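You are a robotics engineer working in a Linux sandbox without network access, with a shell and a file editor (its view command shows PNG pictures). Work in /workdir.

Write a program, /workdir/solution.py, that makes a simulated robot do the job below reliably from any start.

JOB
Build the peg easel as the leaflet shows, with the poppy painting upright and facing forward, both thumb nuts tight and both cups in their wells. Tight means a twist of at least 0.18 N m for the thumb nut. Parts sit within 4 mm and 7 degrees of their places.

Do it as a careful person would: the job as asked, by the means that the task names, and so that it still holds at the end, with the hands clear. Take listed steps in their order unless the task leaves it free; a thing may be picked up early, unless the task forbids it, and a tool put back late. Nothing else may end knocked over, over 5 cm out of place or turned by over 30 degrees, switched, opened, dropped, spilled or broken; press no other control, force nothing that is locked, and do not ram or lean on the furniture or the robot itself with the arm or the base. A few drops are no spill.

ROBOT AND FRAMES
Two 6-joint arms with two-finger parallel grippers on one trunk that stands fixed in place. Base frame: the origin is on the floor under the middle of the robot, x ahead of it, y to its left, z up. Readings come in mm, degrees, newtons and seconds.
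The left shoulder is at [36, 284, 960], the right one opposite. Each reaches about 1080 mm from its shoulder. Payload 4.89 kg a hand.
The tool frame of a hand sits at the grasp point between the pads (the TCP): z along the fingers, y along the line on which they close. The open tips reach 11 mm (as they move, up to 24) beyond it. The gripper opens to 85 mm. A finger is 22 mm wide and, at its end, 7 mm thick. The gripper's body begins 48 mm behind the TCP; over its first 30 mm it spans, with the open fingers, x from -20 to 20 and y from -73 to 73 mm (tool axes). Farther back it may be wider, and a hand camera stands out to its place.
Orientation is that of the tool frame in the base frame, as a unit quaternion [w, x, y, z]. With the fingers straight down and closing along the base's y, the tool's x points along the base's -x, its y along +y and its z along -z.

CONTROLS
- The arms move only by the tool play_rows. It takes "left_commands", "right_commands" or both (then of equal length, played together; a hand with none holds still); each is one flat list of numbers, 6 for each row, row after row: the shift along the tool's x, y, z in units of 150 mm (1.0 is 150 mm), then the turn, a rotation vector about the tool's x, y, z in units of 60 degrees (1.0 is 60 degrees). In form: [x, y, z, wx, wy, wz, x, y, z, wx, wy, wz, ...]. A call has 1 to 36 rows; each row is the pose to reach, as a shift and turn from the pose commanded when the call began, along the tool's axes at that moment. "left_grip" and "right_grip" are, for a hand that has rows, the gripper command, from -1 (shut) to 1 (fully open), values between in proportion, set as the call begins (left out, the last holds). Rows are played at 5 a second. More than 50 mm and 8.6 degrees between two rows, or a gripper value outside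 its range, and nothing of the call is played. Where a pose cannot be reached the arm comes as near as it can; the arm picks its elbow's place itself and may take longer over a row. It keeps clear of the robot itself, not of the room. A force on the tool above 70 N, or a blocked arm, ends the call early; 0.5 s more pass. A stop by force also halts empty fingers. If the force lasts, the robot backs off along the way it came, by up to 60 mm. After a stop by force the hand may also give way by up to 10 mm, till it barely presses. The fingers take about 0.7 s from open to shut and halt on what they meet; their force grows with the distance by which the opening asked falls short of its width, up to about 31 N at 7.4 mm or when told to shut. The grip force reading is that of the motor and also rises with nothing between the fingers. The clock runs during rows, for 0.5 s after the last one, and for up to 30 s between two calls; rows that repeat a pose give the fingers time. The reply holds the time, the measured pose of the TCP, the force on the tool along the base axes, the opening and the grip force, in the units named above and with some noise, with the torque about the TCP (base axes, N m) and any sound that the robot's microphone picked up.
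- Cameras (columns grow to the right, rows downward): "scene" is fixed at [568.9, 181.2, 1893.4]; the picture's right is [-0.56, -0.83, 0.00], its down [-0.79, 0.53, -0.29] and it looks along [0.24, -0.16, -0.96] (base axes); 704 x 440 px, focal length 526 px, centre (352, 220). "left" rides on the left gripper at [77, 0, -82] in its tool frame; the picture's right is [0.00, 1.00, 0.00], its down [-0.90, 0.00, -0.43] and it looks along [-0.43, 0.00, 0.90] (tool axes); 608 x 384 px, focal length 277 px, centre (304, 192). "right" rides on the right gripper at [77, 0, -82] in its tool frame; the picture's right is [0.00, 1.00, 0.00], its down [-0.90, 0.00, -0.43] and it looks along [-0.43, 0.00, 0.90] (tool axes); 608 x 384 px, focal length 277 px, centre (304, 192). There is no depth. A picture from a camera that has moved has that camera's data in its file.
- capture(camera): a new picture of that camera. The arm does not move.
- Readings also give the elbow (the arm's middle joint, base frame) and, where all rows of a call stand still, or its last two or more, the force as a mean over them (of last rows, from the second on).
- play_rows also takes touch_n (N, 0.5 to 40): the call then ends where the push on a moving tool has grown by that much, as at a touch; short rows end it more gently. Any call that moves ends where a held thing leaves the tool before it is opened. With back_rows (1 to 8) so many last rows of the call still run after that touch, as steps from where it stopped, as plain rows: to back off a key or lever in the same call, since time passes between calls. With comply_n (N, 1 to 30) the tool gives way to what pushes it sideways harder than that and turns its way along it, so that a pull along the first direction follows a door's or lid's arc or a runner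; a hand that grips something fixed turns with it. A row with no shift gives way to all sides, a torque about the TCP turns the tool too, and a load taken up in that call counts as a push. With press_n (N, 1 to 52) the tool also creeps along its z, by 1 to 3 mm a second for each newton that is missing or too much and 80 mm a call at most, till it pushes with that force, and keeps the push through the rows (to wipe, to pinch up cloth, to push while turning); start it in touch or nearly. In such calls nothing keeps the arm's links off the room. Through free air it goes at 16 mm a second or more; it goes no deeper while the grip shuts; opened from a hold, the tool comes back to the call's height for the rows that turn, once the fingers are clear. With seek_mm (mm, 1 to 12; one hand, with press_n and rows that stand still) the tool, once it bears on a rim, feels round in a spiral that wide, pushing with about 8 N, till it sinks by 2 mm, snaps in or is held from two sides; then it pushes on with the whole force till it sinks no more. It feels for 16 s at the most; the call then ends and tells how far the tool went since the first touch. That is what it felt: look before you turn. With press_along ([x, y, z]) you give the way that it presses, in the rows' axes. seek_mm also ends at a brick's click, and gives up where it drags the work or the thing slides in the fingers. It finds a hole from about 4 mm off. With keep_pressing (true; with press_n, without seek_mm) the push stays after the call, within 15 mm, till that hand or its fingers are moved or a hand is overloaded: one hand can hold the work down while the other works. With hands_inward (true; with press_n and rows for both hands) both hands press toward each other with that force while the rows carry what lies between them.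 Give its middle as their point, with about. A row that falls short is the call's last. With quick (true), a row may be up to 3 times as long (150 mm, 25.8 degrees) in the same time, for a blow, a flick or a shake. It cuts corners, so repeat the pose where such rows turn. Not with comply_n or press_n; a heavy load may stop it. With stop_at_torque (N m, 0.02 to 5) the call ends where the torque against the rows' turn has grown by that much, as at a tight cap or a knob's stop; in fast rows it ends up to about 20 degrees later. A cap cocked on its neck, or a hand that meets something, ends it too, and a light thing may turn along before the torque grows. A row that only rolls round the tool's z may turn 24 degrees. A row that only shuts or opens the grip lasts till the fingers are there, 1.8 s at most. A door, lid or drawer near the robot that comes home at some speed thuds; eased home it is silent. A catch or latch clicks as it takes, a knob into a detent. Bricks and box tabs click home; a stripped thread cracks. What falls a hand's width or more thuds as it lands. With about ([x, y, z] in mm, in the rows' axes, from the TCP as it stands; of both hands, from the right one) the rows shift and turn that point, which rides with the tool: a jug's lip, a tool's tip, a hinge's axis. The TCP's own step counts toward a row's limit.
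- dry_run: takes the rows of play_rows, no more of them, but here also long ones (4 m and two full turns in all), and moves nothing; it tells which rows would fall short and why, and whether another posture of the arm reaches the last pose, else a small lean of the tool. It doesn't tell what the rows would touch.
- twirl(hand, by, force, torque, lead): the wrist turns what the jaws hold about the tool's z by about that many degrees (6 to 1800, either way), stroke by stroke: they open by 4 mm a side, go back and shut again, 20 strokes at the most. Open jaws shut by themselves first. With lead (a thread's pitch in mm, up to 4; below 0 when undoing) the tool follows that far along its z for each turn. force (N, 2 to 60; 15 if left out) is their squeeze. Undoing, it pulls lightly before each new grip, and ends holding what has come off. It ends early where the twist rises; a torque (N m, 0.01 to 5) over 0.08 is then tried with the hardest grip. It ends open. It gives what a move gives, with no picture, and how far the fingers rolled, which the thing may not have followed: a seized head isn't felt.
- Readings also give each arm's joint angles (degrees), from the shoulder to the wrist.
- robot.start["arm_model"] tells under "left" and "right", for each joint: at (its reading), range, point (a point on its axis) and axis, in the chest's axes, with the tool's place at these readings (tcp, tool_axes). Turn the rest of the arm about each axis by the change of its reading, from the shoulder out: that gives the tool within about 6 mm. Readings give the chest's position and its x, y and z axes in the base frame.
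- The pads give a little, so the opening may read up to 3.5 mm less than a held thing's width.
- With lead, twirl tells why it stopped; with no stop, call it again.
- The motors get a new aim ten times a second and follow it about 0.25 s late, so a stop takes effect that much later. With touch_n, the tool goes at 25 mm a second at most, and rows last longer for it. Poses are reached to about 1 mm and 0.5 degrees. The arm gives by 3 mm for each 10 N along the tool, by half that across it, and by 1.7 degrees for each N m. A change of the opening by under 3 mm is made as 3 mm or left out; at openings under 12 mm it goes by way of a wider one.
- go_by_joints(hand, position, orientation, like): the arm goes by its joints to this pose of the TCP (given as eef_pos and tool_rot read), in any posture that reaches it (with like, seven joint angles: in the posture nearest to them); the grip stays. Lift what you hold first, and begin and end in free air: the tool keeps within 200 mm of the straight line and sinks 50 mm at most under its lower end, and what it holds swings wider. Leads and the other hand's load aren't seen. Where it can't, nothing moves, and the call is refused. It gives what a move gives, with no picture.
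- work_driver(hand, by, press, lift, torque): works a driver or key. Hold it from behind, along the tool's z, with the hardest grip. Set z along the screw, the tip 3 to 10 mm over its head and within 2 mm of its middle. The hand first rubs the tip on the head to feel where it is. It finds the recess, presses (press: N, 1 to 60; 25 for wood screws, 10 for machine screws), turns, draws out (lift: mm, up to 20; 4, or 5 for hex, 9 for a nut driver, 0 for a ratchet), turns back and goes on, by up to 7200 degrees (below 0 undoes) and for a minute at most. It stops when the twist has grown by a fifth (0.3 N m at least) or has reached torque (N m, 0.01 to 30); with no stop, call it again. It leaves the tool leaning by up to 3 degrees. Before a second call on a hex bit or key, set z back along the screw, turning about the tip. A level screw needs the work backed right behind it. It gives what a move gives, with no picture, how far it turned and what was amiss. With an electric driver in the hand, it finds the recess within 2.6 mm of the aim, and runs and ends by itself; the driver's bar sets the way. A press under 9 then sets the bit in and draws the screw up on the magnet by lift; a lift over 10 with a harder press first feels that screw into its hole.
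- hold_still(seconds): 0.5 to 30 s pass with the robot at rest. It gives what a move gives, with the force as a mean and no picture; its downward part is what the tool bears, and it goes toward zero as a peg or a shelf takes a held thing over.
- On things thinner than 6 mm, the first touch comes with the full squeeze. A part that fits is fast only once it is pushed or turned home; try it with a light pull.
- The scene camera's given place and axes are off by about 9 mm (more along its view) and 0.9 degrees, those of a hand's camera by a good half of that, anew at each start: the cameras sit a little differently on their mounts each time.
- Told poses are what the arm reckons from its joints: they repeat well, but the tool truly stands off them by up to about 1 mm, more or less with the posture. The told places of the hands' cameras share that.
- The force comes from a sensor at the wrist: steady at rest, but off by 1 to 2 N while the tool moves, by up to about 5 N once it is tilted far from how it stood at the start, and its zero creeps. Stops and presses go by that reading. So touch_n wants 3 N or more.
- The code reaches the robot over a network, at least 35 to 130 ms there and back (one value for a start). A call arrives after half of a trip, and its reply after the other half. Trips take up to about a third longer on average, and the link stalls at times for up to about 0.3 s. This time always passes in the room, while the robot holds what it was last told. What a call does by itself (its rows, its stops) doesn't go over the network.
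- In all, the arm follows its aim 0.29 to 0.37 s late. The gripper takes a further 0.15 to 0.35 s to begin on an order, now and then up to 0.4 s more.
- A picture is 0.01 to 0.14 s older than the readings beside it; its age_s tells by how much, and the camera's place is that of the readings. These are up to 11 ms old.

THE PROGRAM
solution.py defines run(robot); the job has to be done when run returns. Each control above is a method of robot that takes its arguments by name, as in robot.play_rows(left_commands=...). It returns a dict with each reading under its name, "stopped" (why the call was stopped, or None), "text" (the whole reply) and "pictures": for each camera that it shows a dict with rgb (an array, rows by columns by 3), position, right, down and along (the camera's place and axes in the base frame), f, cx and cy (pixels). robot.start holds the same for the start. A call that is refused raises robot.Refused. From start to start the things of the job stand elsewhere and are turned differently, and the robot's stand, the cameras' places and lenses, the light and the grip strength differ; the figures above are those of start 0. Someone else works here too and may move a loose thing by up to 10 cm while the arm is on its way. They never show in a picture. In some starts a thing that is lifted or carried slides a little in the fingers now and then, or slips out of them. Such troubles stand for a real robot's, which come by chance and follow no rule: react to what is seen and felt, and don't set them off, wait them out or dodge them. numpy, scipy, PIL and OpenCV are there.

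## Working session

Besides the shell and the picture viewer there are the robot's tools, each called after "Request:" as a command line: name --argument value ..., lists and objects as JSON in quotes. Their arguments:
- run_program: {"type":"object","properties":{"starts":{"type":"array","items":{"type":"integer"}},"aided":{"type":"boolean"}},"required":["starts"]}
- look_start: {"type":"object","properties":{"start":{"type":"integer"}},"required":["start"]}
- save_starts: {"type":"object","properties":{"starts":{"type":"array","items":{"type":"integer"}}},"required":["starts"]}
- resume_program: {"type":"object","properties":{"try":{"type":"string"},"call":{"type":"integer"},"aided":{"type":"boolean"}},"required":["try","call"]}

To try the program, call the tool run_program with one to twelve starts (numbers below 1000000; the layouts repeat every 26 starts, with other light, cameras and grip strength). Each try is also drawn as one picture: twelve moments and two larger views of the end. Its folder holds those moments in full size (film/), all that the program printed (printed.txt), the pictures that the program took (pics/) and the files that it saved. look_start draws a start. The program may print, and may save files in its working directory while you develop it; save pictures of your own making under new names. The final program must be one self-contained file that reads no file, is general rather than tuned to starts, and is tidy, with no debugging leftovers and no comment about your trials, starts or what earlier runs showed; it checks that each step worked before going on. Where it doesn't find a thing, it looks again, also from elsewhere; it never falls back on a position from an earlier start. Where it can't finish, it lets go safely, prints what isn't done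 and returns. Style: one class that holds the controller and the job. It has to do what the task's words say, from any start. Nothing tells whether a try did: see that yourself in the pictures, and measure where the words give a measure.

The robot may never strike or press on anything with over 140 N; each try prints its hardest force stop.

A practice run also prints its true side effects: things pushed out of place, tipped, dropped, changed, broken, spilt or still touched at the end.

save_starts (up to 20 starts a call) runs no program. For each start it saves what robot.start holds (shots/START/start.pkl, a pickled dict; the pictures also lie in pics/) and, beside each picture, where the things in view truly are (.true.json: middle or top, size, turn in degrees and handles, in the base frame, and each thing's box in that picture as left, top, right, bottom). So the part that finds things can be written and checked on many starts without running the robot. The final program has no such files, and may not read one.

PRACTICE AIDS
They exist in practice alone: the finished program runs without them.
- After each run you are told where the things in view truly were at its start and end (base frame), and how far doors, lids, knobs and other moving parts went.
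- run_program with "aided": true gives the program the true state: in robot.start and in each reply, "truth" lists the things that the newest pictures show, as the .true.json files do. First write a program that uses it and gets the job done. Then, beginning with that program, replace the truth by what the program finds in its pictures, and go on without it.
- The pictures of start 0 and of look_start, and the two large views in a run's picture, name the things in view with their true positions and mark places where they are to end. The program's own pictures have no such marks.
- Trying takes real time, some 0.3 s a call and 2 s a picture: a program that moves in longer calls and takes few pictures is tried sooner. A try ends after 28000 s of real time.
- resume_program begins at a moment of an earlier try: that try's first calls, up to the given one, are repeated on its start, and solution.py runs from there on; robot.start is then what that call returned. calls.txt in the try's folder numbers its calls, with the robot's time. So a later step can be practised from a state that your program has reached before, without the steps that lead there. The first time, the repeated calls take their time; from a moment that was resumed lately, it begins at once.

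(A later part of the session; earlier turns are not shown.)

```bash
cd /workdir; cat dev/trace.py; ls runs/078_start2037 | head -30; ls runs/078_start2037/pics | wc -l; tail -150 runs/078_start2037/log.txt | cut -c1-220
```

```text
# ======== development tracer
import pickle, time, os, traceback
np.set_printoptions(precision=2, suppress=True, linewidth=200)
COUNT = [0, 0]
KEEP = []; T0 = time.time()
def log(*a):
    with open('log.txt', 'a') as f: print(f"[{COUNT[0]}]", *a, file=f)
_print = print
def print(*a, **k):
    if not k: log('PRINT', *a)
    _print(*a, **k)
_call = EaselBuilder.call
def call(self, control, **k):
    COUNT[0] += 1
    r = _call(self, control, **k)
    if control == 'capture': COUNT[1] += 1
    extra = {a: (np.round(v, 2).tolist() if not isinstance(v, (str, bool)) else v) for a, v in k.items() if 'commands' not in a and a != 'camera'}
    side = 'left' if 'left_commands' in k or k.get('hand') == 'left' else 'right'
    sound = [l for l in r['text'].split('\n') if 'sound' in l.lower() or 'heard' in l.lower()]
    if control != 'capture' and control != 'hold_still' and (r.get('stopped') or sound or any('grip' not in a for a in extra) or extra.get(side + '_grip') == -1):
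        log('   ', side[0], control if control != 'play_rows' else '', extra, 'pos', np.array(self.reading[side + '_eef_pos']), 'F', np.array(self.reading[side + '_force']), 'T', np.array(self.reading[side + '_torque']),
            'gap', self.reading[side + '_finger_gap'], (r.get('stopped') or '').replace('the force on the tool changed by as much as was asked','TOUCH').split('; the commanded')[0][:250], *sound, {a: v for a, v in r.items() if not a.startswith(('left_', 'right_', 'chest', 'pictures', 'truth', 'text', 'stopped', 'left j', 'right j')) and a != 't'} or '')
    return r
EaselBuilder.call = call
def wrap(name, before=None, after=None):
    f = getattr(EaselBuilder, name)
    def g(self, *a, **k):
        if before: before(self, *a, **k)
        try: r = f(self, *a, **k)
        except Setback as e:
            if not getattr(e, 'told', 0): e.told = 1; log('SETBACK in', name, ':', e)
            raise
        except Exception as e:
            if not getattr(e, 'told', 0):
                import traceback; e.told = 1; log('SETBACK BUG in', name, ':', traceback.format_exc())
            raise
        if after: after(self, r, *a, **k)
        return r
    setattr(EaselBuilder, name, g)
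def overlay(b, p, things, scale=2):
    o = cv2.resize(p.rgb, None, fx=scale, fy=scale, interpolation=cv2.INTER_CUBIC)
    for t in things:
        m = b.match(p, t, 2.5)
        if m:
            for u, n, f, w in zip(m.pixels, m.normals, m.offsets, m.weights):
                cv2.circle(o, tuple(np.int32((u - n * f + .5) * scale)), 1, (0, 0, 255) if abs(f) < 1 and w > .3 else (255, 0, 255), -1)
    return o
def snap(b, pics, things, tag):
    if pics: cv2.imwrite(f'o{COUNT[0]:04d}_{tag}.jpg', np.hstack([overlay(b, p, things) for p in pics[:3]])[..., ::-1], [1, 85])
def slim(pics): return [Record(**{**vars(p), 'layers': {}}) for p in pics]
def state(b): return {k: v for k, v in vars(b).items() if k != 'robot'}
ALL_MODELS = [BASE, UPRIGHT, LEDGE, HOLDER, RAIL, PAINTING, PEG, NUT, CUP, BLOCK, BOARD, RACK]
class Pk(pickle.Pickler):
    def persistent_id(self, o): return next((m.name for m in ALL_MODELS if m is o), None)
class Un(pickle.Unpickler):
    def persistent_load(self, n): return next(m for m in ALL_MODELS if m.name == n)
def checkpoint(b, tag, extra=None):
    with open(f'c{COUNT[0]:04d}_{tag}.pkl', 'wb') as f: Pk(f).dump((state(b), COUNT[0], extra))
def restore(b, path):
    st, COUNT[0], extra = Un(open(path, 'rb')).load(); vars(b).update(st); return extra
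def yaw_of(T): return np.degrees(np.arctan2(T[1, 0], T[0, 0]))
def told(b, t): return f"{t.model.name} {b.middle(t)} yaw {yaw_of(b.where(t)):.1f} tilt {angle(b.where(t)[:3, 2], UP):.1f}"
wrap('take_stock', after=lambda b, r: (log('stock', b.table, [untwist(b.mount[s]) for s in SIDES]), checkpoint(b, 'stock')))
wrap('inspect', after=lambda b, r, t, s: (log('inspect', s, told(b, t), 'like', round(b.likeness(r, t), 2), len(r)), snap(b, r, [t], 'inspect_' + t.model.name)))
wrap('find_again', before=lambda b, t: log('FIND AGAIN', told(b, t)), after=lambda b, r, t: log('  found', told(b, t)))
wrap('grasp', before=lambda b, t, p, pics: log('grasp', p.side, t.model.name, 'cost', round(p.cost, 1), 'open', p.opening, 'tip', carry(p.grasp.pose, [0, 0, tip(p.grasp.width)]), 'z', p.grasp.pose[:3, 2], 'x', p.grasp.pose[:3, 0], 'DETOUR' * hasattr(p, 'place')))
_cap = EaselBuilder.capture
def capture(self, side):
    p = _cap(self, side); KEEP.append(p); del KEEP[:-4]; return p
EaselBuilder.capture = capture
G0 = {}
wrap('measure_grip', before=lambda b, s: G0.update(g=b.held[s].grip), after=lambda b, r, s: (log('  grip', 'like', round(r, 2), 'change', untwist(shift(z=-12) @ b.held[s].grip @ inverse(G0['g']) @ shift(z=12))), snap(b, KEEP[-1:], [b.held[s]], 'grip')))
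def fe0(b, pics, part=None):
    G0.update(g=part and (part.grip if part.seat is None else part.seat), b=b.base.pose)
    if KEEP_FITS and (part or not any(b.held.values())): checkpoint(b, 'fit', (slim(pics), part))
def fe1(b, r, pics, part=None):
    if part is None and any(b.held.values()): return
    ups = [t for t in b.all_of(UPRIGHT) if t.seat is not None]; h = [part] if part else []
    ch = '' if not part else untwist(shift(z=-12) @ part.grip @ inverse(G0['g']) @ shift(z=12)) if part.seat is None else untwist(inverse(part.meant) @ part.seat)
    log('  fit base', untwist(inverse(G0['b']) @ b.base.pose), 'part', ch, 'like', np.array([[b.likeness([p], t) for p in pics] for t in [b.base] + h]).ravel(),
        'tops', *[(inverse(MAST)[:3, :3] @ (carry(t.seat, [0, 0, 240]) - carry(t.meant, [0, 0, 240]))).round(1) for t in ups])
    snap(b, pics, b.family(b.base) + h, 'fit')
KEEP_FITS = False
wrap('fit_easel', fe0, fe1)
for n in ('travel', 'fetch', 'bring', 'move_base', 'align'): wrap(n)
def tr(b, *names):
    for t in b.reading.get('truth', []):
        if any(n in t['name'] for n in names) and 'board' not in t['name'] and 'leaflet' not in t['name']: log('    TRUE', t['name'], t['centre'], t['yaw'], t['tilt'], 'on mast', carry(inverse(b.base.pose @ MAST @ shift(z=-SOCKET_DEPTH)), t['centre']).round(1))

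wrap('fit_grip', before=lambda b, s, P: G0.update(g2=b.held[s].grip), after=lambda b, r, s, P: len(P) > 1 and log('  grip2', 'like', round(r, 2), 'change', untwist(shift(z=-12) @ b.held[s].grip @ inverse(G0['g2']) @ shift(z=12))))
def pl1(b, r, side, poses, gap=None, **k):
    if not r and not k and apart(b.tool(side), b.aim[side])[0] > 3: log('  SHORT', side, b.aim[side][:3, 3], apart(b.tool(side), b.aim[side]), *[l for l in b.reading['text'].split('\n') if 'row ' in l])
wrap('play', after=pl1)

def al1(b, r, side, task):
    log('  aligned', untwist(inverse(b.base.pose @ b.seat_of(task, task.twin, task.tight + 4)) @ b.held[side].pose))
wrap('align', after=al1)
wrap('advance', after=lambda b, r, side, task, *a, **k: log('  left', round(b.height_left(side, task), 1)))
wrap('enter', after=lambda b, r, side, task, feel: log('  entered', r, round(b.height_left(side, task), 1)))
def ex1(b, r, task):
    if r:
        h, m = b.offsets(task, b.where(task.part))
        log('EXAMINED', task.model.name, 'like', round(b.likeness(r, task.part), 2), 'height', round(h, 1), 'miss', length(m).round(1), 'lean', round(angle(task.part.seat[:3, 2], task.part.meant[:3, 2]), 1), 'HOME' if b.is_home(task) else 'not home'); snap(b, r, b.family(b.base), 'examine')
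    else: log('EXAMINED', task.model.name, 'GONE'); snap(b, KEEP[-3:], b.family(b.base), 'examine')
    tr(b, task.model.name)
wrap('examine', after=ex1)
wrap('install', before=lambda b, task: (log('=== install', task.model.name, 't', b.reading['t'], 'real', round(time.time() - T0)), checkpoint(b, 'install')))
wrap('move_base', before=lambda b, goal: (log('=== move base'), checkpoint(b, 'move')))
wrap('make_room', before=lambda b: log('MAKE ROOM'))
wrap('recover', before=lambda b, task, keep: checkpoint(b, 'recover'))
for n in ('observe', 'put_away', 'lay_down', 'take_hold_again', 'tighten', 'check_hold'): wrap(n)

wrap('survey', before=lambda b, jitter: log('survey; known', [t.model.name for t in b.things]))
wrap('review', before=lambda b: log('review'), after=lambda b, r: (log('reviewed', [t.done for t in b.tasks]), snap(b, KEEP[-2:], b.family(b.base), 'review')))
wrap('run', after=lambda b, r: log('END t', b.reading['t'], 'real', round(time.time() - T0), 'pics', COUNT[1]))
def pegs(b):
    M = inverse(b.base.pose @ MAST @ shift(z=-SOCKET_DEPTH))
    return [carry(M, t['centre']).round(1).tolist() for t in b.reading.get('truth', []) if t['name'] == 'easel peg']
def st1(b, r, side, goal, gap, sink=0, **k):
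    T = np.array(b.reading[side + '_torque']) @ b.aim[side][:3, :3]
    if gap > 30: log('     back t', b.reading['t'], 'j', b.reading[side + '_joint angles'][6])
    else: log('     stroke t', b.reading['t'], 'j', b.reading[side + '_joint angles'][6], 'Tz', round(T[2], 3), 'other F', b.force(OTHER[side]))
wrap('stroke', after=st1)
wrap('choose_hands', after=lambda b, p, t, *a: log('  hands', p.side, p.end, round(p.cost, 1), t.model.name, p.grasp.pose[:3, 2], p.grasp.pose[:3, 0], 'grip', inverse(p.grip)[:3, 2], inverse(p.grip)[:3, 0]))
wrap('pull_home', before=lambda b, t, p, h: log('PULL')); wrap('push_home', before=lambda b, t: log('PUSH'))
wrap('tighten', after=lambda b, r, t, p: log('  tightened', t.fast, 't', b.reading['t']))
wrap('capture', after=lambda b, r, s: b.tasks[3].done and pegs(b) and log('     pegs', b.reading['t'], pegs(b)))
wrap('choose_drag', after=lambda b, p, t: log('DRAG', told(b, t), p and (p.side, round(p.cost, 1), p.move, p.tool[:3, 2])))
def last_look(b, r, pics, thing, *a, **k):
    if sys._getframe(2).f_code.co_name == 'grasp': log('  last look', thing.model.name, np.array([b.likeness([p], thing) for p in pics]), 'points', round(b.agreement(pics[:1], thing)[1]))
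import sys
wrap('settle', after=last_look)
LATEST = []
wrap('capture', after=lambda b, r, s: LATEST.append(b.reading.get('truth', [])) or LATEST.__delitem__(slice(0, -3)))
NAME_OF = {'base': 'easel base', 'upright': 'easel upright', 'ledge': 'canvas ledge', 'holder': 'top canvas holder', 'rail': 'head rail', 'painting': 'poppy field painting', 'peg': 'easel peg', 'nut': 'thumb nut', 'cup': 'dipper cup'}
def verdict(b, r):
    if not b.base: return
    log('OWN base', b.base.pose[:2, 3], round(yaw_of(b.base.pose), 1), 'fast', [t.fast for t in b.tasks[8:10]])
    T = list(b.robot.capture(camera='scene').get('truth', [])) + [t for L in LATEST[::-1] for t in L]
    if not T: return
    q = next(t for t in T if t['name'] == 'easel base'); B = shift(*q['centre'][:2], 740) @ turn('z', q['yaw']); out = []; ok = True
    for task in b.tasks:
        P = B @ task.seat; c = carry(P, task.model.middle); C = [t for t in T if t['name'] == NAME_OF[task.model.name]]
        t = min(C, key=lambda t: length(c - t['centre']) // 15) if C else None
        if t is None or length(c - t['centre']) > 40: out.append(task.model.name + ' UNSEEN'); ok &= task.model is PEG; continue
        d, tilt = length(c - t['centre']), abs(t['tilt'] - angle(P[:3, 2], UP))
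        yaw = 0 if task.model.round else abs((t['yaw'] - q['yaw'] + 180) % 360 - 180)
        if task.model is UPRIGHT or task.model is RAIL: yaw = min(yaw, 180 - yaw)
        good = d < 4 and tilt < 7 and yaw < 7; ok &= good
        out.append(f"{task.model.name[:3]} {d:.1f}" + ('' if good else f" BAD tilt {tilt:.0f} yaw {yaw:.0f}"))
    log('VERDICT', 'OK' if ok else 'FAILED', ' | '.join(out))
wrap('run', after=verdict)
c0029_move.pkl
c0029_stock.pkl
c0053_install.pkl
c0103_install.pkl
c0170_install.pkl
c0244_install.pkl
c0341_move.pkl
c0405_install.pkl
c0452_install.pkl
c0504_install.pkl
c0549_install.pkl
c0598_install.pkl
c0737_install.pkl
c0881_install.pkl
c0921_install.pkl
calls.txt
film
film.png
log.txt
o0034_inspect_base.jpg
o0053_inspect_base.jpg
o0053_review.jpg
o0058_inspect_upright.jpg
o0070_grip.jpg
o0073_grip.jpg
o0076_fit.jpg
o0084_fit.jpg
o0088_fit.jpg
o0092_fit.jpg
o0095_fit.jpg
548
[798]   fit base [-0.03 -0.03 -0.    0.   -0.08  0.03] part [ 0.79 -0.23  6.25  0.23  0.43  0.02] like [0.89 0.63 0.51 0.87] tops [-1.   0.2 -0. ] [0. 0. 0.]
[798] EXAMINED nut like 0.7 height 6.3 miss [0.5] lean 1.3 not home
[798]     TRUE thumb nut [683.0, -107.0, 1017.0] 119.0 12 on mast [-60.6   0.4 264. ]
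[798]     TRUE thumb nut [702.0, 11.0, 1023.0] 89.0 12 on mast [ 58.9   0.6 270.1]
[798]   hands left -1 -0.4 nut [ 0.87  0.   -0.48] [0.48 0.   0.87] grip [-0. -0. -1.] [ 0.23  0.97 -0.  ]
[806]      pegs 1674.9 [[58.4, -6.4, 56.1], [-61.6, -5.0, 56.5]]
[807]      pegs 1674.9 [[58.4, -6.4, 56.1], [-61.6, -5.0, 56.5]]
[807]   fit base [-0.78  0.53  0.78 -0.04  0.01 -0.08] part  like [0.86 0.94 0.89 0.65] tops [-0.3  0.3 -0. ] [ 0.9  0.1 -0. ]
[807]   fit base [ 0.05 -0.03 -0.02 -0.    0.02 -0.01] part [ 0.31 -0.48  5.92 -0.06  1.12  0.  ] like [0.86 0.94 0.89 0.65 0.87 0.   0.53 0.87] tops [-0.7  0.3 -0. ] [ 0.8  0.1 -0. ]
[809]     r  {'touch_n': 6} pos [ 723.9 -159.6  837.6] F [ 0.2  2.9 -1.8] T [ 0.02  0.03 -0.14] gap 68.5  
[810]     r  {'right_grip': -1.0} pos [ 723.9 -159.7  837.9] F [-0.4  2.7 -1.3] T [ 0.01  0.   -0.19] gap 54.0  
[813]     l  {'touch_n': 6} pos [ 697.    12.1 1044.5] F [-1.   0.4  1.4] T [-0.02 -0.11  0.  ] gap 34.4  
[814]      back t 1687.9 j 166.8
[815]     l  {'stop_at_torque': 0.12, 'left_grip': -0.51} pos [ 697.8   12.1 1043.1] F [-0.2  0.1  1.3] T [ 0.05 -0.03  0.04] gap 26.0  
[815]      stroke t 1692.5 j -167.2 Tz -0.028 other F [ 0.2  2.9 -4.1]
[816]      back t 1696.6 j 166.8
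[817]     l  {'stop_at_torque': 0.12, 'left_grip': -0.51} pos [ 697.7   12.3 1042.3] F [-0.4 -0.2  1.4] T [ 0.18 -0.07  0.06] gap 26.0  
[817]      stroke t 1701.1 j -167.1 Tz -0.02 other F [-0.1  2.8 -4. ]
[818]      back t 1705.3 j 166.9
[819]     l  {'stop_at_torque': 0.12, 'left_grip': -0.51} pos [ 698.    12.  1041.7] F [-0.8  0.1  1.1] T [ 0.05 -0.05  0.04] gap 26.0  
[819]      stroke t 1710.3 j -167.0 Tz -0.027 other F [ 0.   2.9 -3.9]
[820]      back t 1714.4 j 166.7
[821]     l  {'stop_at_torque': 0.12, 'left_grip': -0.51} pos [ 697.9   12.3 1040.5] F [-1.   0.3  1.2] T [ 0.04 -0.09  0.02] gap 25.6  
[821]      stroke t 1719.5 j -167.0 Tz -0.008 other F [ 0.2  2.6 -4.1]
[822]      back t 1723.5 j 166.8
[823]     l  {'stop_at_torque': 0.12, 'left_grip': -0.51} pos [ 698.    12.2 1040. ] F [-1.   0.4  0.9] T [ 0.03 -0.17  0.03] gap 25.6  
[823]      stroke t 1728.4 j -167.0 Tz -0.018 other F [-0.1  2.8 -4.1]
[824]      back t 1732.5 j 166.7
[825]     l  {'stop_at_torque': 0.12, 'left_grip': -0.51} pos [ 698.7   12.  1038.7] F [-0.7  0.3  0.9] T [-0.01 -0.06  0.  ] gap 25.2  
[825]      stroke t 1737.6 j -167.1 Tz -0.0 other F [-0.2  2.5 -3.7]
[826]      back t 1741.7 j 166.8
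[827]     l  {'stop_at_torque': 0.12, 'left_grip': -0.51} pos [ 698.8   12.1 1038.5] F [-1.1  0.7  1.1] T [ 0.04 -0.1  -0.12] gap 25.2 stopped in row 9 (left hand): the torque grew by the amount asked 
[827]      stroke t 1745.1 j 11.1 Tz 0.129 other F [ 0.1  2.7 -3.1]
[828]     l twirl {'hand': 'left', 'by': 90, 'force': 15, 'torque': 0.27, 'lead': 0.0} pos [ 698.5   12.4 1038.7] F [-0.3  0.4  0.9] T [-0.02 -0.03 -0.03] gap 38.4 the twist at the wrist rose to the torque asked for {'fi
[832]   tightened True t 1764.8
[835]      pegs 1769.1 [[59.2, -7.9, 56.1], [-60.0, -5.3, 55.6]]
[838]      pegs 1774.6 [[59.2, -7.9, 56.1], [-60.0, -5.3, 55.6]]
[838]   fit base [ 0.33  0.63  0.13  0.2  -0.04 -0.28] part  like [0.82 0.83] tops [-1.   0.4  0. ] [-0.1  0.1 -0. ]
[838]   fit base [-0.03  0.08  0.07 -0.05  0.01  0.01] part [ 0.7  -0.65  0.17  0.56  0.09 -0.04] like [0.82 0.83 0.88 0.85] tops [-1.  -0.8 -0. ] [-0.  0. -0.]
[838] EXAMINED nut like 0.89 height 0.2 miss [1.6] lean 0.6 HOME
[838]     TRUE thumb nut [683.0, -106.0, 1017.0] 119.0 12 on mast [-59.6  -0.3 262.8]
[838]     TRUE thumb nut [704.0, 11.0, 1017.0] 78.0 12 on mast [ 59.3  -0.2 262.7]
[840]      pegs 1778.7 [[58.9, -8.1, 55.8], [-60.3, -6.0, 55.3]]
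[842]      pegs 1781.7 [[58.9, -8.1, 55.8], [-60.3, -6.0, 55.3]]
[842]   fit base [ 0.42 -2.25 -1.29 -0.04  0.02  0.17] part  like [0.89 0.84] tops [ 0.1  0.8 -0. ] [ 0.1  0.2 -0. ]
[842]   fit base [ 0.01  0.05  0.09  0.05 -0.04  0.02] part [-0.61 -0.03  2.86  1.61 -3.43  0.04] like [0.88 0.84 0.63 0.58] tops [-0.   0.9 -0. ] [ 0.1  0.2 -0. ]
[842] EXAMINED peg like 0.64 height 3.1 miss [1.2] lean 3.8 not home
[842]     TRUE easel peg [753.0, 2.0, 816.0] -93.0 82 on mast [58.5 -6.4 57.3]
[842]     TRUE easel peg [730.0, -115.0, 815.0] 89.0 81 on mast [-60.7  -3.9  57. ]
[842] PULL
[842]   hands right 1 8.1 peg [-0.87  0.   -0.48] [-0.48  0.    0.87] grip [ 0.   -0.47  0.88] [ 0.   -0.88 -0.47]
[852]      pegs 1808.9 [[58.5, -6.4, 57.3], [-60.7, -3.9, 57.0]]
[853]      pegs 1808.9 [[58.5, -6.4, 57.3], [-60.7, -3.9, 57.0]]
[853]   fit base [-1.61 -0.24  0.05 -0.09  0.01 -0.09] part  like [0.74 0.96 0.89 0.85] tops [-0.5  0.6  0.2] [-0.1 -0.   0.3]
[853]   fit base [ 0.11  0.11  0.    0.02 -0.01 -0.  ] part [-0.51  0.02  2.9   1.4  -3.77  0.04] like [0.73 0.95 0.89 0.85 0.24 0.   0.63 0.57] tops [-0.6  0.7  0.1] [-0.1  0.1  0.3]
[856]     l  {'touch_n': 6} pos [761.6  53.4 837.6] F [2.8 1.2 3.5] T [ 0.42  0.15 -0.36] gap 68.0  
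[857]     l  {'left_grip': -1.0} pos [761.5  53.4 837.6] F [2.6 0.9 3.3] T [ 0.44  0.17 -0.34] gap 54.0  
[860]     r  {'touch_n': 6} pos [710.6   9.2 809.6] F [ 2.   1.  -1.8] T [-0.11 -0.14 -0.19] gap 13.7  
[861]     r  {'touch_n': 3} pos [713.5   8.5 810.4] F [ 1.4  1.9 -1.5] T [-0.12 -0.07 -0.31] gap 13.7 stopped in row 8 (right hand): TOUCH 
[862]     r  {'right_grip': -1.0} pos [713.5   8.5 810.4] F [ 1.8  1.6 -1.9] T [-0.12 -0.15 -0.26] gap 5.7  
[863]     r  {'touch_n': 4} pos [709.7   9.2 809.4] F [ 2.7  1.4 -1.8] T [-0.09 -0.12 -0.28] gap 5.7 stopped in row 9 (right hand): TOUCH 
[872]      pegs 1845.2 [[60.5, -2.9, 57.0], [-59.2, -4.0, 56.9]]
[874]      pegs 1848.5 [[60.5, -2.9, 57.0], [-59.2, -4.0, 56.9]]
[874]   fit base [1.52 1.57 0.03 0.02 0.03 0.17] part  like [0.79 0.84] tops [-0.6  0.3  0.1] [-0.1  0.1 -0. ]
[874]   fit base [-0.05 -0.05 -0.09 -0.05  0.02 -0.01] part [-0.1   0.69  0.28  0.15 -0.05  0.15] like [0.81 0.84 0.52 0.64] tops [-0.5  0.2  0.1] [-0.  -0.1  0. ]
[874] EXAMINED peg like 0.67 height -0.1 miss [0.3] lean 1.3 HOME
[874]     TRUE easel peg [750.0, 3.0, 815.0] -89.0 79 on mast [59.  -4.6 56.7]
[874]     TRUE easel peg [730.0, -115.0, 815.0] 88.0 82 on mast [-60.7  -5.3  56.7]
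[879]      pegs 1860.5 [[59.0, -4.6, 56.7], [-60.7, -5.3, 56.7]]
[881]      pegs 1864.9 [[59.0, -4.6, 56.7], [-60.7, -5.3, 56.7]]
[881]   fit base [-1.23 -1.38  0.8  -0.29 -0.04  0.05] part  like [0.86 0.78] tops [ 0.3 -0.6  0.5] [ 0.7 -0.2  0.4]
[881]   fit base [ 0.02 -0.   -0.01 -0.    0.   -0.  ] part [ 0.07  0.29  0.89 -0.4  -3.    0.  ] like [0.86 0.78 0.49 0.26] tops [ 0.4 -0.7  0.5] [ 0.7 -0.1  0.4]
[881] EXAMINED peg like 0.49 height 1.4 miss [0.9] lean 4.1 HOME
[881]     TRUE easel peg [750.0, 3.0, 815.0] -89.0 79 on mast [60.3 -3.6 56.2]
[881]     TRUE easel peg [730.0, -115.0, 815.0] 88.0 82 on mast [-59.4  -4.1  56.2]
[881] === install cup t 1864.9 real 2572
[884]      pegs 1875.0 [[60.3, -3.6, 56.2], [-59.4, -4.1, 56.2]]
[887]      pegs 1880.4 [[60.3, -3.6, 56.2], [-59.4, -4.1, 56.2]]
[889]      pegs 1883.9 [[60.3, -3.6, 56.2], [-59.4, -4.1, 56.2]]
[889] inspect right cup [ 683.45 -319.91  760.95] yaw 0.0 tilt 0.4 like 0.88 3
[889] grasp right cup cost 3.4 open 48 tip [-2.74  0.   16.74] z [-0.34  0.   -0.94] x [-0.94  0.    0.34] 
[893]      pegs 1894.2 [[60.3, -3.6, 56.2], [-59.4, -4.1, 56.2]]
[893]   last look cup [0.83 0.84 0.84 0.85] points 30
[895]     r  {'touch_n': 6} pos [ 688.  -320.4  783. ] F [ 0.5  0.  -0.7] T [-0.01  0.12  0.  ] gap 48.1  
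[896]     r  {'right_grip': -1.0} pos [ 688.  -320.4  783.1] F [0.5 0.3 0.1] T [-0.02  0.1   0.  ] gap 34.4  
[898]      pegs 1900.6 [[60.3, -3.6, 56.2], [-59.4, -4.1, 56.2]]
[898]   grip like 0.81 change [-0.47  0.03 -0.48  0.08 -0.27  0.03]
[901]      pegs 1906.7 [[60.3, -3.6, 56.2], [-59.4, -4.1, 56.2]]
[901]   grip like 0.77 change [-0.    0.19 -0.08  0.19  0.09  0.07]
[904]      pegs 1911.7 [[60.3, -3.6, 56.2], [-59.4, -4.1, 56.2]]
[905]      pegs 1911.7 [[60.3, -3.6, 56.2], [-59.4, -4.1, 56.2]]
[905]   fit base [ 0.1  -0.05 -0.28  0.04 -0.02 -0.  ] part [ 0.06 -0.08 -0.13 -0.04  0.19 -0.02] like [0.92 0.89 0.71 0.46] tops [-0.3 -0.1 -0. ] [ 0.7  0.6 -0. ]
[910]      pegs 1921.0 [[59.7, -3.0, 55.3], [-59.9, -3.8, 55.3]]
[911]      pegs 1921.0 [[59.7, -3.0, 55.3], [-59.9, -3.8, 55.3]]
[911]   fit base [ 0.13 -0.01 -0.28  0.02  0.03 -0.07] part [ 0.12 -0.02 -0.23  0.14  0.16  0.04] like [0.93 0.86 0.89 0.77 0.68 0.49] tops [-0.2  0.1 -0. ] [ 0.7  0.6 -0. ]
[911]   aligned [ 0.01 -0.04  0.25  0.02  0.25  0.31]
[913]     r  {'touch_n': 4} pos [ 826.  -121.6  797.1] F [-0.6  1.8 -0.3] T [-0.19 -0.03 -0.03] gap 34.4 stopped in row 11 (right hand): TOUCH 
[913]   entered True -0.3
[918]      pegs 1936.2 [[59.8, -3.2, 55.5], [-59.9, -3.9, 55.2]]
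[921]      pegs 1942.9 [[59.8, -3.2, 55.5], [-59.9, -3.9, 55.2]]
[921]   fit base [-0.23 -0.42  0.04 -0.02 -0.02  0.14] part  like [0.91 0.84] tops [ 0.1 -0.  -0. ] [0. 0. 0.]
[921]   fit base [-0.01 -0.02  0.02 -0.01  0.01  0.01] part [-0.14  0.25  0.09  0.4   0.01 -0.  ] like [0.91 0.84 0.81 0.85] tops [ 0.1 -0.  -0. ] [0. 0. 0.]
[921] EXAMINED cup like 0.86 height 0.1 miss [0.3] lean 0.4 HOME
[921]     TRUE dipper cup [705.0, 220.0, 761.0] -90.0 0 on mast [266.2  87.8  19.3]
[921]     TRUE dipper cup [824.0, -116.0, 775.0] 109.0 0 on mast [-44.5 -86.1  -2.8]
[921] === install cup t 1942.9 real 2646
[924]      pegs 1952.6 [[60.1, -2.9, 55.5], [-59.6, -3.4, 55.3]]
[926]      pegs 1956.5 [[60.1, -2.9, 55.5], [-59.6, -3.4, 55.3]]
[928]      pegs 1961.1 [[60.1, -2.9, 55.5], [-59.6, -3.4, 55.3]]
[928] inspect left cup [704.33 220.18 760.14] yaw -0.6 tilt 0.3 like 0.85 3
[928] grasp left cup cost 4.5 open 48 tip [-2.74  0.   16.74] z [-0.34  0.   -0.94] x [ 0.94  0.   -0.34] 
[932]      pegs 1973.1 [[60.1, -2.9, 55.5], [-59.6, -3.4, 55.3]]
[932]   last look cup [0.84 0.82 0.84 0.84] points 30
[934]     l  {'touch_n': 6} pos [700.1 221.8 783.9] F [-0.9  0.5  1.2] T [-0.04 -0.08 -0.03] gap 48.3  
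[935]     l  {'left_grip': -1.0} pos [700.1 221.8 783.9] F [-1.1  0.8  0.8] T [-0.08 -0.11 -0.03] gap 34.9  
[937]      pegs 1980.3 [[60.1, -2.9, 55.5], [-59.6, -3.4, 55.3]]
[937]   grip like 0.8 change [-0.11  0.34 -0.08 -0.3  -1.29  0.08]
[941]      pegs 1988.8 [[60.1, -2.9, 55.5], [-59.6, -3.4, 55.3]]
[941]   grip like 0.83 change [-0.06  0.23 -0.04  0.27  0.36 -0.11]
[943]      pegs 1992.7 [[60.1, -2.9, 55.5], [-59.6, -3.4, 55.3]]
[944]      pegs 1992.7 [[60.1, -2.9, 55.5], [-59.6, -3.4, 55.3]]
[944]   fit base [-0.03  0.08 -0.11  0.02  0.01 -0.02] part [ 0.02  0.14 -0.12  0.16  0.16 -0.08] like [0.84 0.92 0.8  0.38] tops [-0.9  1.1 -0. ] [0. 0. 0.]
[950]      pegs 2006.6 [[59.1, -3.1, 54.6], [-60.6, -3.7, 54.8]]
[951]      pegs 2006.6 [[59.1, -3.1, 54.6], [-60.6, -3.7, 54.8]]
[951]   fit base [-0.15  0.32 -0.34  0.11 -0.02 -0.1 ] part [ 0.08 -0.27 -0.33 -0.93  0.66  0.29] like [0.87 0.92 0.92 0.77 0.65 0.59] tops [-0.6  1.2 -0. ] [ 0.  0. -0.]
[954]      pegs 2010.4 [[59.3, -3.3, 55.2], [-60.4, -4.1, 55.4]]
[955]      pegs 2010.4 [[59.3, -3.3, 55.2], [-60.4, -4.1, 55.4]]
[955]   fit base [-0.13 -0.23  0.28 -0.06  0.01  0.02] part [ 0.02 -0.12 -0.34 -0.43  1.27  0.13] like [0.86 0.91 0.92 0.57 0.56 0.56] tops [-1.2  1.  -0. ] [ 0.2  0.  -0. ]
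[958]      pegs 2013.9 [[59.4, -3.1, 54.9], [-60.3, -3.8, 55.2]]
[959]      pegs 2013.9 [[59.4, -3.1, 54.9], [-60.3, -3.8, 55.2]]
[959]   fit base [-0.08 -0.16 -0.04 -0.04  0.05  0.02] part [ 0.16 -0.05 -0.07 -0.16 -0.14  0.05] like [0.83 0.91 0.92 0.61 0.69 0.57] tops [-1.1  1.  -0. ] [ 0.1 -0.  -0. ]
[959]   aligned [ 0.21 -0.02  0.1  -0.18 -0.05 -0.14]
[961]     l  {'touch_n': 4} pos [841.9 -22.4 798. ] F [1.4 0.7 1.3] T [ 0.01  0.12 -0.09] gap 34.9 stopped in row 11 (left hand): TOUCH 
[961]   entered True 0.6
[966]      pegs 2026.9 [[59.4, -3.1, 55.0], [-60.3, -3.7, 55.2]]
[968]      pegs 2031.7 [[59.4, -3.1, 55.0], [-60.3, -3.7, 55.2]]
[968]   fit base [ 0.41  0.28 -0.1  -0.4  -0.08  0.07] part  like [0.92 0.86] tops [ 0.  -0.2 -0. ] [0. 0. 0.]
[968]   fit base [ 0.    0.    0.    0.02  0.   -0.  ] part [-0.04 -0.73 -0.07  0.06  0.39 -0.  ] like [0.92 0.85 0.84 0.81] tops [ 0.  -0.2 -0. ] [0. 0. 0.]
[968] EXAMINED cup like 0.87 height -0.1 miss [0.8] lean 0.4 HOME
[968]     TRUE dipper cup [840.0, -27.0, 775.0] 155.0 0 on mast [ 44.8 -87.4  -3.6]
[968]     TRUE dipper cup [824.0, -116.0, 775.0] 109.0 0 on mast [-45.6 -86.9  -3.1]
[968] review
[970]      pegs 2036.2 [[59.1, -3.9, 55.0], [-60.6, -4.5, 55.3]]
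[972]      pegs 2039.3 [[59.1, -3.9, 55.0], [-60.6, -4.5, 55.3]]
[972]   fit base [ 0.13  1.45 -1.04  0.13  0.35  0.06] part  like [0.87 0.83] tops [-0.8  0.2  0.4] [-0.4  0.  -0. ]
[972] reviewed [True, True, True, True, True, True, True, True, True, True, True, True]
[975] PRINT The easel is built.
[975] END t 2050.5 real 2747 pics 270
[975] OWN base [753.01 -57.12] 80.2 fast [True, True]
[975] VERDICT FAILED upr 0.8 | upr 0.2 | peg 0.9 | peg 1.5 | led 0.7 | pai 4.3 BAD tilt 0 yaw 0 | hol 0.5 | rai 2.3 | nut 0.8 | nut 1.0 | cup 0.5 | cup 0.9
```

```bash
cd /workdir; ls runs/078_start2037/pics | tail -8; grep -n "painting\|=== \|hands \|PULL\|tightened\|holder" runs/078_start2037/log.txt | cut -c1-200 | tail -60; cat tmp/sheet.py
```

```text
987_left.json
987_left.png
989_left.json
989_left.png
991_left.json
991_left.png
995_left.json
995_left.png
3:[29] === move base
13:[53] === install upright t 121.4 real 295
41:[103] === install upright t 208.1 real 395
80:[170] === install peg t 334.9 real 585
117:[244] === install peg t 494.6 real 767
164:[341] === move base
208:[405] === install ledge t 851.0 real 1234
246:[452] === install painting t 956.2 real 1361
249:[458] inspect right painting [ 789.34 -436.54  810.95] yaw 179.2 tilt 0.1 like 0.42 2
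250:[458] grasp right painting cost 1.1 open 30 tip [  0.   0. 113.] z [ 0.  0. -1.] x [1. 0. 0.] 
252:[462]   last look painting [0.48 0.02 0.8 ] points 96
284:[504] EXAMINED painting like 0.82 height -0.5 miss [0.9 0.9] lean 0.2 HOME
285:[504]     TRUE poppy field painting [734.0, -55.0, 908.0] 81.0 12 on mast [ -1.2 -16.6 148.6]
286:[504] === install holder t 1056.3 real 1467
289:[510] inspect right holder [ 836.22 -342.79  757.26] yaw -0.7 tilt 0.3 like 0.96 2
290:[510] grasp right holder cost 1.2 open 68 tip [0. 0. 3.] z [ 0.  0. -1.] x [-1.  0. -0.] 
292:[514]   last look holder [0.97 0.97 0.94] points 186
321:[549] EXAMINED holder like 0.9 height -0.7 miss [0.3 0.4] lean 0.4 HOME
322:[549]     TRUE top canvas holder [715.0, -52.0, 973.0] 81.0 12 on mast [ -1.1 -11.9 216.4]
323:[549] === install rail t 1150.5 real 1577
363:[598] === install nut t 1243.9 real 1674
407:[654]   hands right 1 -0.5 nut [-0.87  0.   -0.48] [-0.48  0.    0.87] grip [ 0. -0. -1.] [-0.44  0.9  -0.  ]
437:[688]   tightened True t 1449.9
459:[706] PULL
460:[706]   hands left -1 7.1 peg [ 0.87  0.   -0.48] [0.48 0.   0.87] grip [ 0.   -0.37  0.93] [ 0.   -0.93 -0.37]
478:[737] === install nut t 1551.5 real 2096
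522:[798]   hands left -1 -0.4 nut [ 0.87  0.   -0.48] [0.48 0.   0.87] grip [-0. -0. -1.] [ 0.23  0.97 -0.  ]
552:[832]   tightened True t 1764.8
567:[842] PULL
568:[842]   hands right 1 8.1 peg [-0.87  0.   -0.48] [-0.48  0.    0.87] grip [ 0.   -0.47  0.88] [ 0.   -0.88 -0.47]
593:[881] === install cup t 1864.9 real 2572
623:[921] === install cup t 1942.9 real 2646
import sys,glob,cv2,numpy as np
run,lo,hi=sys.argv[1],int(sys.argv[2]),int(sys.argv[3]); side=sys.argv[4] if len(sys.argv)>4 else ''
cols=int(sys.argv[5]) if len(sys.argv)>5 else 5
ims=[]
for f in sorted(glob.glob(f'/workdir/runs/{run}/pics/*{side}.png'),key=lambda f:int(f.split('/')[-1].split('_')[0])):
    n=int(f.split('/')[-1].split('_')[0])
    if lo<=n<=hi and 'scene' not in f:
        w=1520//cols; im=cv2.resize(cv2.imread(f),(w,w*384//608),interpolation=cv2.INTER_AREA); cv2.putText(im,f.split('/')[-1][:-4],(4,14),0,.5,(0,255,255),1); ims.append(im)
while len(ims)%cols: ims.append(np.zeros_like(ims[0]))
cv2.imwrite('/workdir/tmp/v1.png',np.vstack([np.hstack(ims[i:i+cols]) for i in range(0,len(ims),cols)])); print(len(ims))
```

```bash
cd /workdir; grep -h VERDICT runs/06[0125]_*/log.txt runs/078*/log.txt runs/054*/log.txt | grep -o "pai[a-z]* [0-9.A-Z]*" | sort | uniq -c | sort -k3 -n | awk '{printf "%s:%s ", $3,$1}'; echo; sed -n 1,200p src/10_head.py
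```

```text
UNSEEN:5 0.6:1 0.7:6 0.8:2 0.9:3 1.0:14 1.1:5 1.2:4 1.3:2 1.4:5 1.5:2 1.6:3 1.7:1 1.8:2 1.9:1 2.2:1 2.4:1 4.3:1 5.1:1 
"""Builds the peg easel of the leaflet with two arms, their hand cameras and their force sensors.

Lengths are in mm, angles in degrees, poses are 4 x 4 matrices. The base is first set with its front
to the robot, for the uprights and the pegs, and then turned round, so that its top leans into reach.
Parts are found by fitting the edges of their models to the pictures.
"""
from contextlib import contextmanager
from functools import lru_cache
from itertools import dropwhile, islice, product
from types import SimpleNamespace as Record

import cv2
import numpy as np
from scipy.sparse.csgraph import dijkstra
from scipy.spatial.transform import Rotation

EYE = np.eye(4)
UP = np.array([0.0, 0.0, 1.0])
SIDES = {"left": 1, "right": -1}
OTHER = {"left": "right", "right": "left"}


# ---------------------------------------------------------------- poses

def shift(x=0.0, y=0.0, z=0.0):
    pose = np.eye(4)
    pose[:3, 3] = x, y, z
    return pose


def spin(vector):
    pose = np.eye(4)
    pose[:3, :3] = Rotation.from_rotvec(np.radians(vector)).as_matrix()
    return pose


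def turn(axis, degrees):
    return spin(np.eye(3)["xyz".index(axis)] * degrees)


def twist(vector):
    return shift(*vector[:3]) @ spin(vector[3:])


def untwist(pose):
    return np.r_[pose[:3, 3], np.degrees(Rotation.from_matrix(pose[:3, :3]).as_rotvec())]


def inverse(pose):
    return np.linalg.inv(pose)


def carry(pose, points):
    return np.asarray(points, float) @ pose[:3, :3].T + pose[:3, 3]


def length(vectors):
    return np.linalg.norm(vectors, axis=-1)


def unit(vectors):
    vectors = np.asarray(vectors, float)
    return vectors / np.maximum(length(vectors), 1e-9)[..., None]


def frame(origin, z, y):
    """The pose at origin with this z axis, and its y axis as near to y as can be."""
    pose = np.eye(4)
    z = unit(z)
    x = unit(np.cross(y, z))
    pose[:3] = np.c_[x, np.cross(z, x), z, origin]
    return pose


def angle(a, b):
    return np.degrees(np.arccos(np.clip(unit(a) @ unit(b), -1, 1)))


def apart(a, b):
    """Distance and angle between two poses."""
    step = untwist(inverse(a) @ b)
    return length(step[:3]), length(step[3:])


DOWN = turn("y", 180)


# ---------------------------------------------------------------- solids

def box(low, high, place=EYE):
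    low, high = np.array(low, float), np.array(high, float)
    return place @ shift(*(low + high) / 2), (high - low) / 2


def rod(bottom, top, radius, place=EYE):
    return place @ shift(z=(bottom + top) / 2), np.array([radius, radius, (top - bottom) / 2])


def dots(points):
    """Points as balls: rows of centre and radius."""
    return np.c_[points, np.zeros(len(points))]


def ring(radius, count):
    """Points, tangents and outward normals of a circle about z."""
    a = (np.arange(count) + 0.5) * 2 * np.pi / count
    out = np.c_[np.cos(a), np.sin(a), 0 * a]
    return out * radius, np.cross(UP, out), out


def round_hole(place, diameter):
    points, tangents, out = ring(diameter / 2, 12 if diameter < 20 else 28)
    return carry(place, points), tangents @ place[:3, :3].T, -out @ place[:3, :3].T, place[:3, 2]


def square_hole(place, width, depth):
    points, tangents = [], []
    for quarter, (half, off) in enumerate([(width / 2, depth / 2), (depth / 2, width / 2)] * 2):
        side = place @ turn("z", 90 * quarter)
        points.append(carry(side, [[t * half, -off, 0] for t in (-0.7, -0.25, 0.25, 0.7)]))
        tangents.append(np.tile(side[:3, 0], (4, 1)))
    points, tangents = np.vstack(points), np.vstack(tangents)
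    return points, tangents, np.cross(place[:3, 2], tangents), place[:3, 2]


def box_edges(place, half):
    """Rows of point, tangent, both face normals and both face widths along the edges of a box."""
    rows = []
    for k in range(3):
        i, j = (k + 1) % 3, (k + 2) % 3
        count = int(np.clip(half[k] / 2, 3, 44))
        for a, b in ((-1, -1), (-1, 1), (1, -1), (1, 1)):
            for t in (np.arange(count) + 0.5) / count * 2 - 1:
                point = np.zeros(3)
                point[[k, i, j]] = t * (half[k] - 1), a * half[i], b * half[j]
                rows.append(np.r_[carry(place, point), place[:3, k], a * place[:3, i], b * place[:3, j],
                                  2 * half[j], 2 * half[i]])
    return np.array(rows)


def rod_edges(place, half, eye):
    """The same rows for the rims of a rod and for its sides as seen from eye."""
    radius, height = half[0], half[2]
    points, tangents, out = ring(radius, 24 if radius > 5 else 8)
    sizes = np.tile([2 * height, 2 * radius], (len(out), 1))
    rows = [np.c_[points + s * height * UP, tangents, out, 0 * out + s * UP, sizes] for s in (-1, 1)]
    eye = carry(inverse(place), eye)
    if length(eye[:2]) > radius * 1.05:
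        for s in (-1, 1):
            a = np.arctan2(eye[1], eye[0]) + s * np.arccos(radius / length(eye[:2]))
            side = np.array([np.cos(a), np.sin(a), 0])
            to_eye = unit(eye * [1, 1, 0] - radius * side)
            rows += [np.r_[radius * side + z * UP, UP, side + to_eye, side - to_eye, 99, 99][None]
                     for z in np.linspace(1.5 - height, height - 1.5, int(0.8 * height)) if height > 2.5]
    rows = np.vstack(rows)
    rows[:, :12] = (rows[:, :12].reshape(-1, 4, 3) @ place[:3, :3].T).reshape(-1, 12)
    rows[:, :3] += place[:3, 3]
    return rows


def crossing(points, eye, place, half, is_rod=False):
    """At which shares of their way to eye the points enter a solid and leave it."""
    back = inverse(place)
    start = carry(back, points)
    way = carry(back, eye) - start
    way[np.abs(way) < 1e-9] = 1e-9
    a, b = (-half - start) / way, (half - start) / way
    enter, leave = np.minimum(a, b).max(1), np.maximum(a, b).min(1)
    if is_rod:
        square = (way[:, :2] ** 2).sum(1)
        middle = -(start[:, :2] * way[:, :2]).sum(1) / square
        chord = np.sqrt(np.maximum(middle ** 2 - ((start[:, :2] ** 2).sum(1) - half[0] ** 2) / square, 0))
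        enter, leave = np.maximum(enter, middle - chord), np.minimum(leave, middle + chord)
    return np.maximum(enter, 0), np.minimum(leave, 1)


def hidden(points, eye, place, half, is_rod=False):
    """Which points the solid hides from eye."""
    return np.less(*crossing(points, eye, place, half - 0.25, is_rod))


def gleaming(points, eye, up):
    """Which points are hidden by a cup where it looks grey: in its mouth and where it mirrors what is above."""
    enter, leave = crossing(points, eye, *CUP.solids[0])
    surface, sight = points + leave[:, None] * (eye - points), unit(points - eye)
    normals = np.where(np.abs(surface[:, 2:] - 15) > 14.9, UP, unit(surface * [1, 1, 0]))
    mirrored = sight - 2 * (sight * normals).sum(1)[:, None] * normals
    return (enter < leave) & ((surface[:, 2] > 29.9) | ((mirrored * up).sum(1) > 0))


def distances(points, place, half, is_rod=False):
    """Distances from a solid's surface, negative inside."""
    local = np.abs((points - place[:3, 3]) @ place[:3, :3])
    over = np.stack([length(local[..., :2]) - half[0], local[..., 2] - half[2]], -1) if is_rod else local - half
    return length(np.maximum(over, 0)) + np.minimum(over.max(-1), 0)


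def resting(attitude, cloud, middle):
    """The pose in this attitude that has middle over the origin and the lowest point of cloud at height 0."""
    return shift(*-carry(attitude, middle)[:2], -carry(attitude, cloud)[:, 2].min()) @ attitude
```

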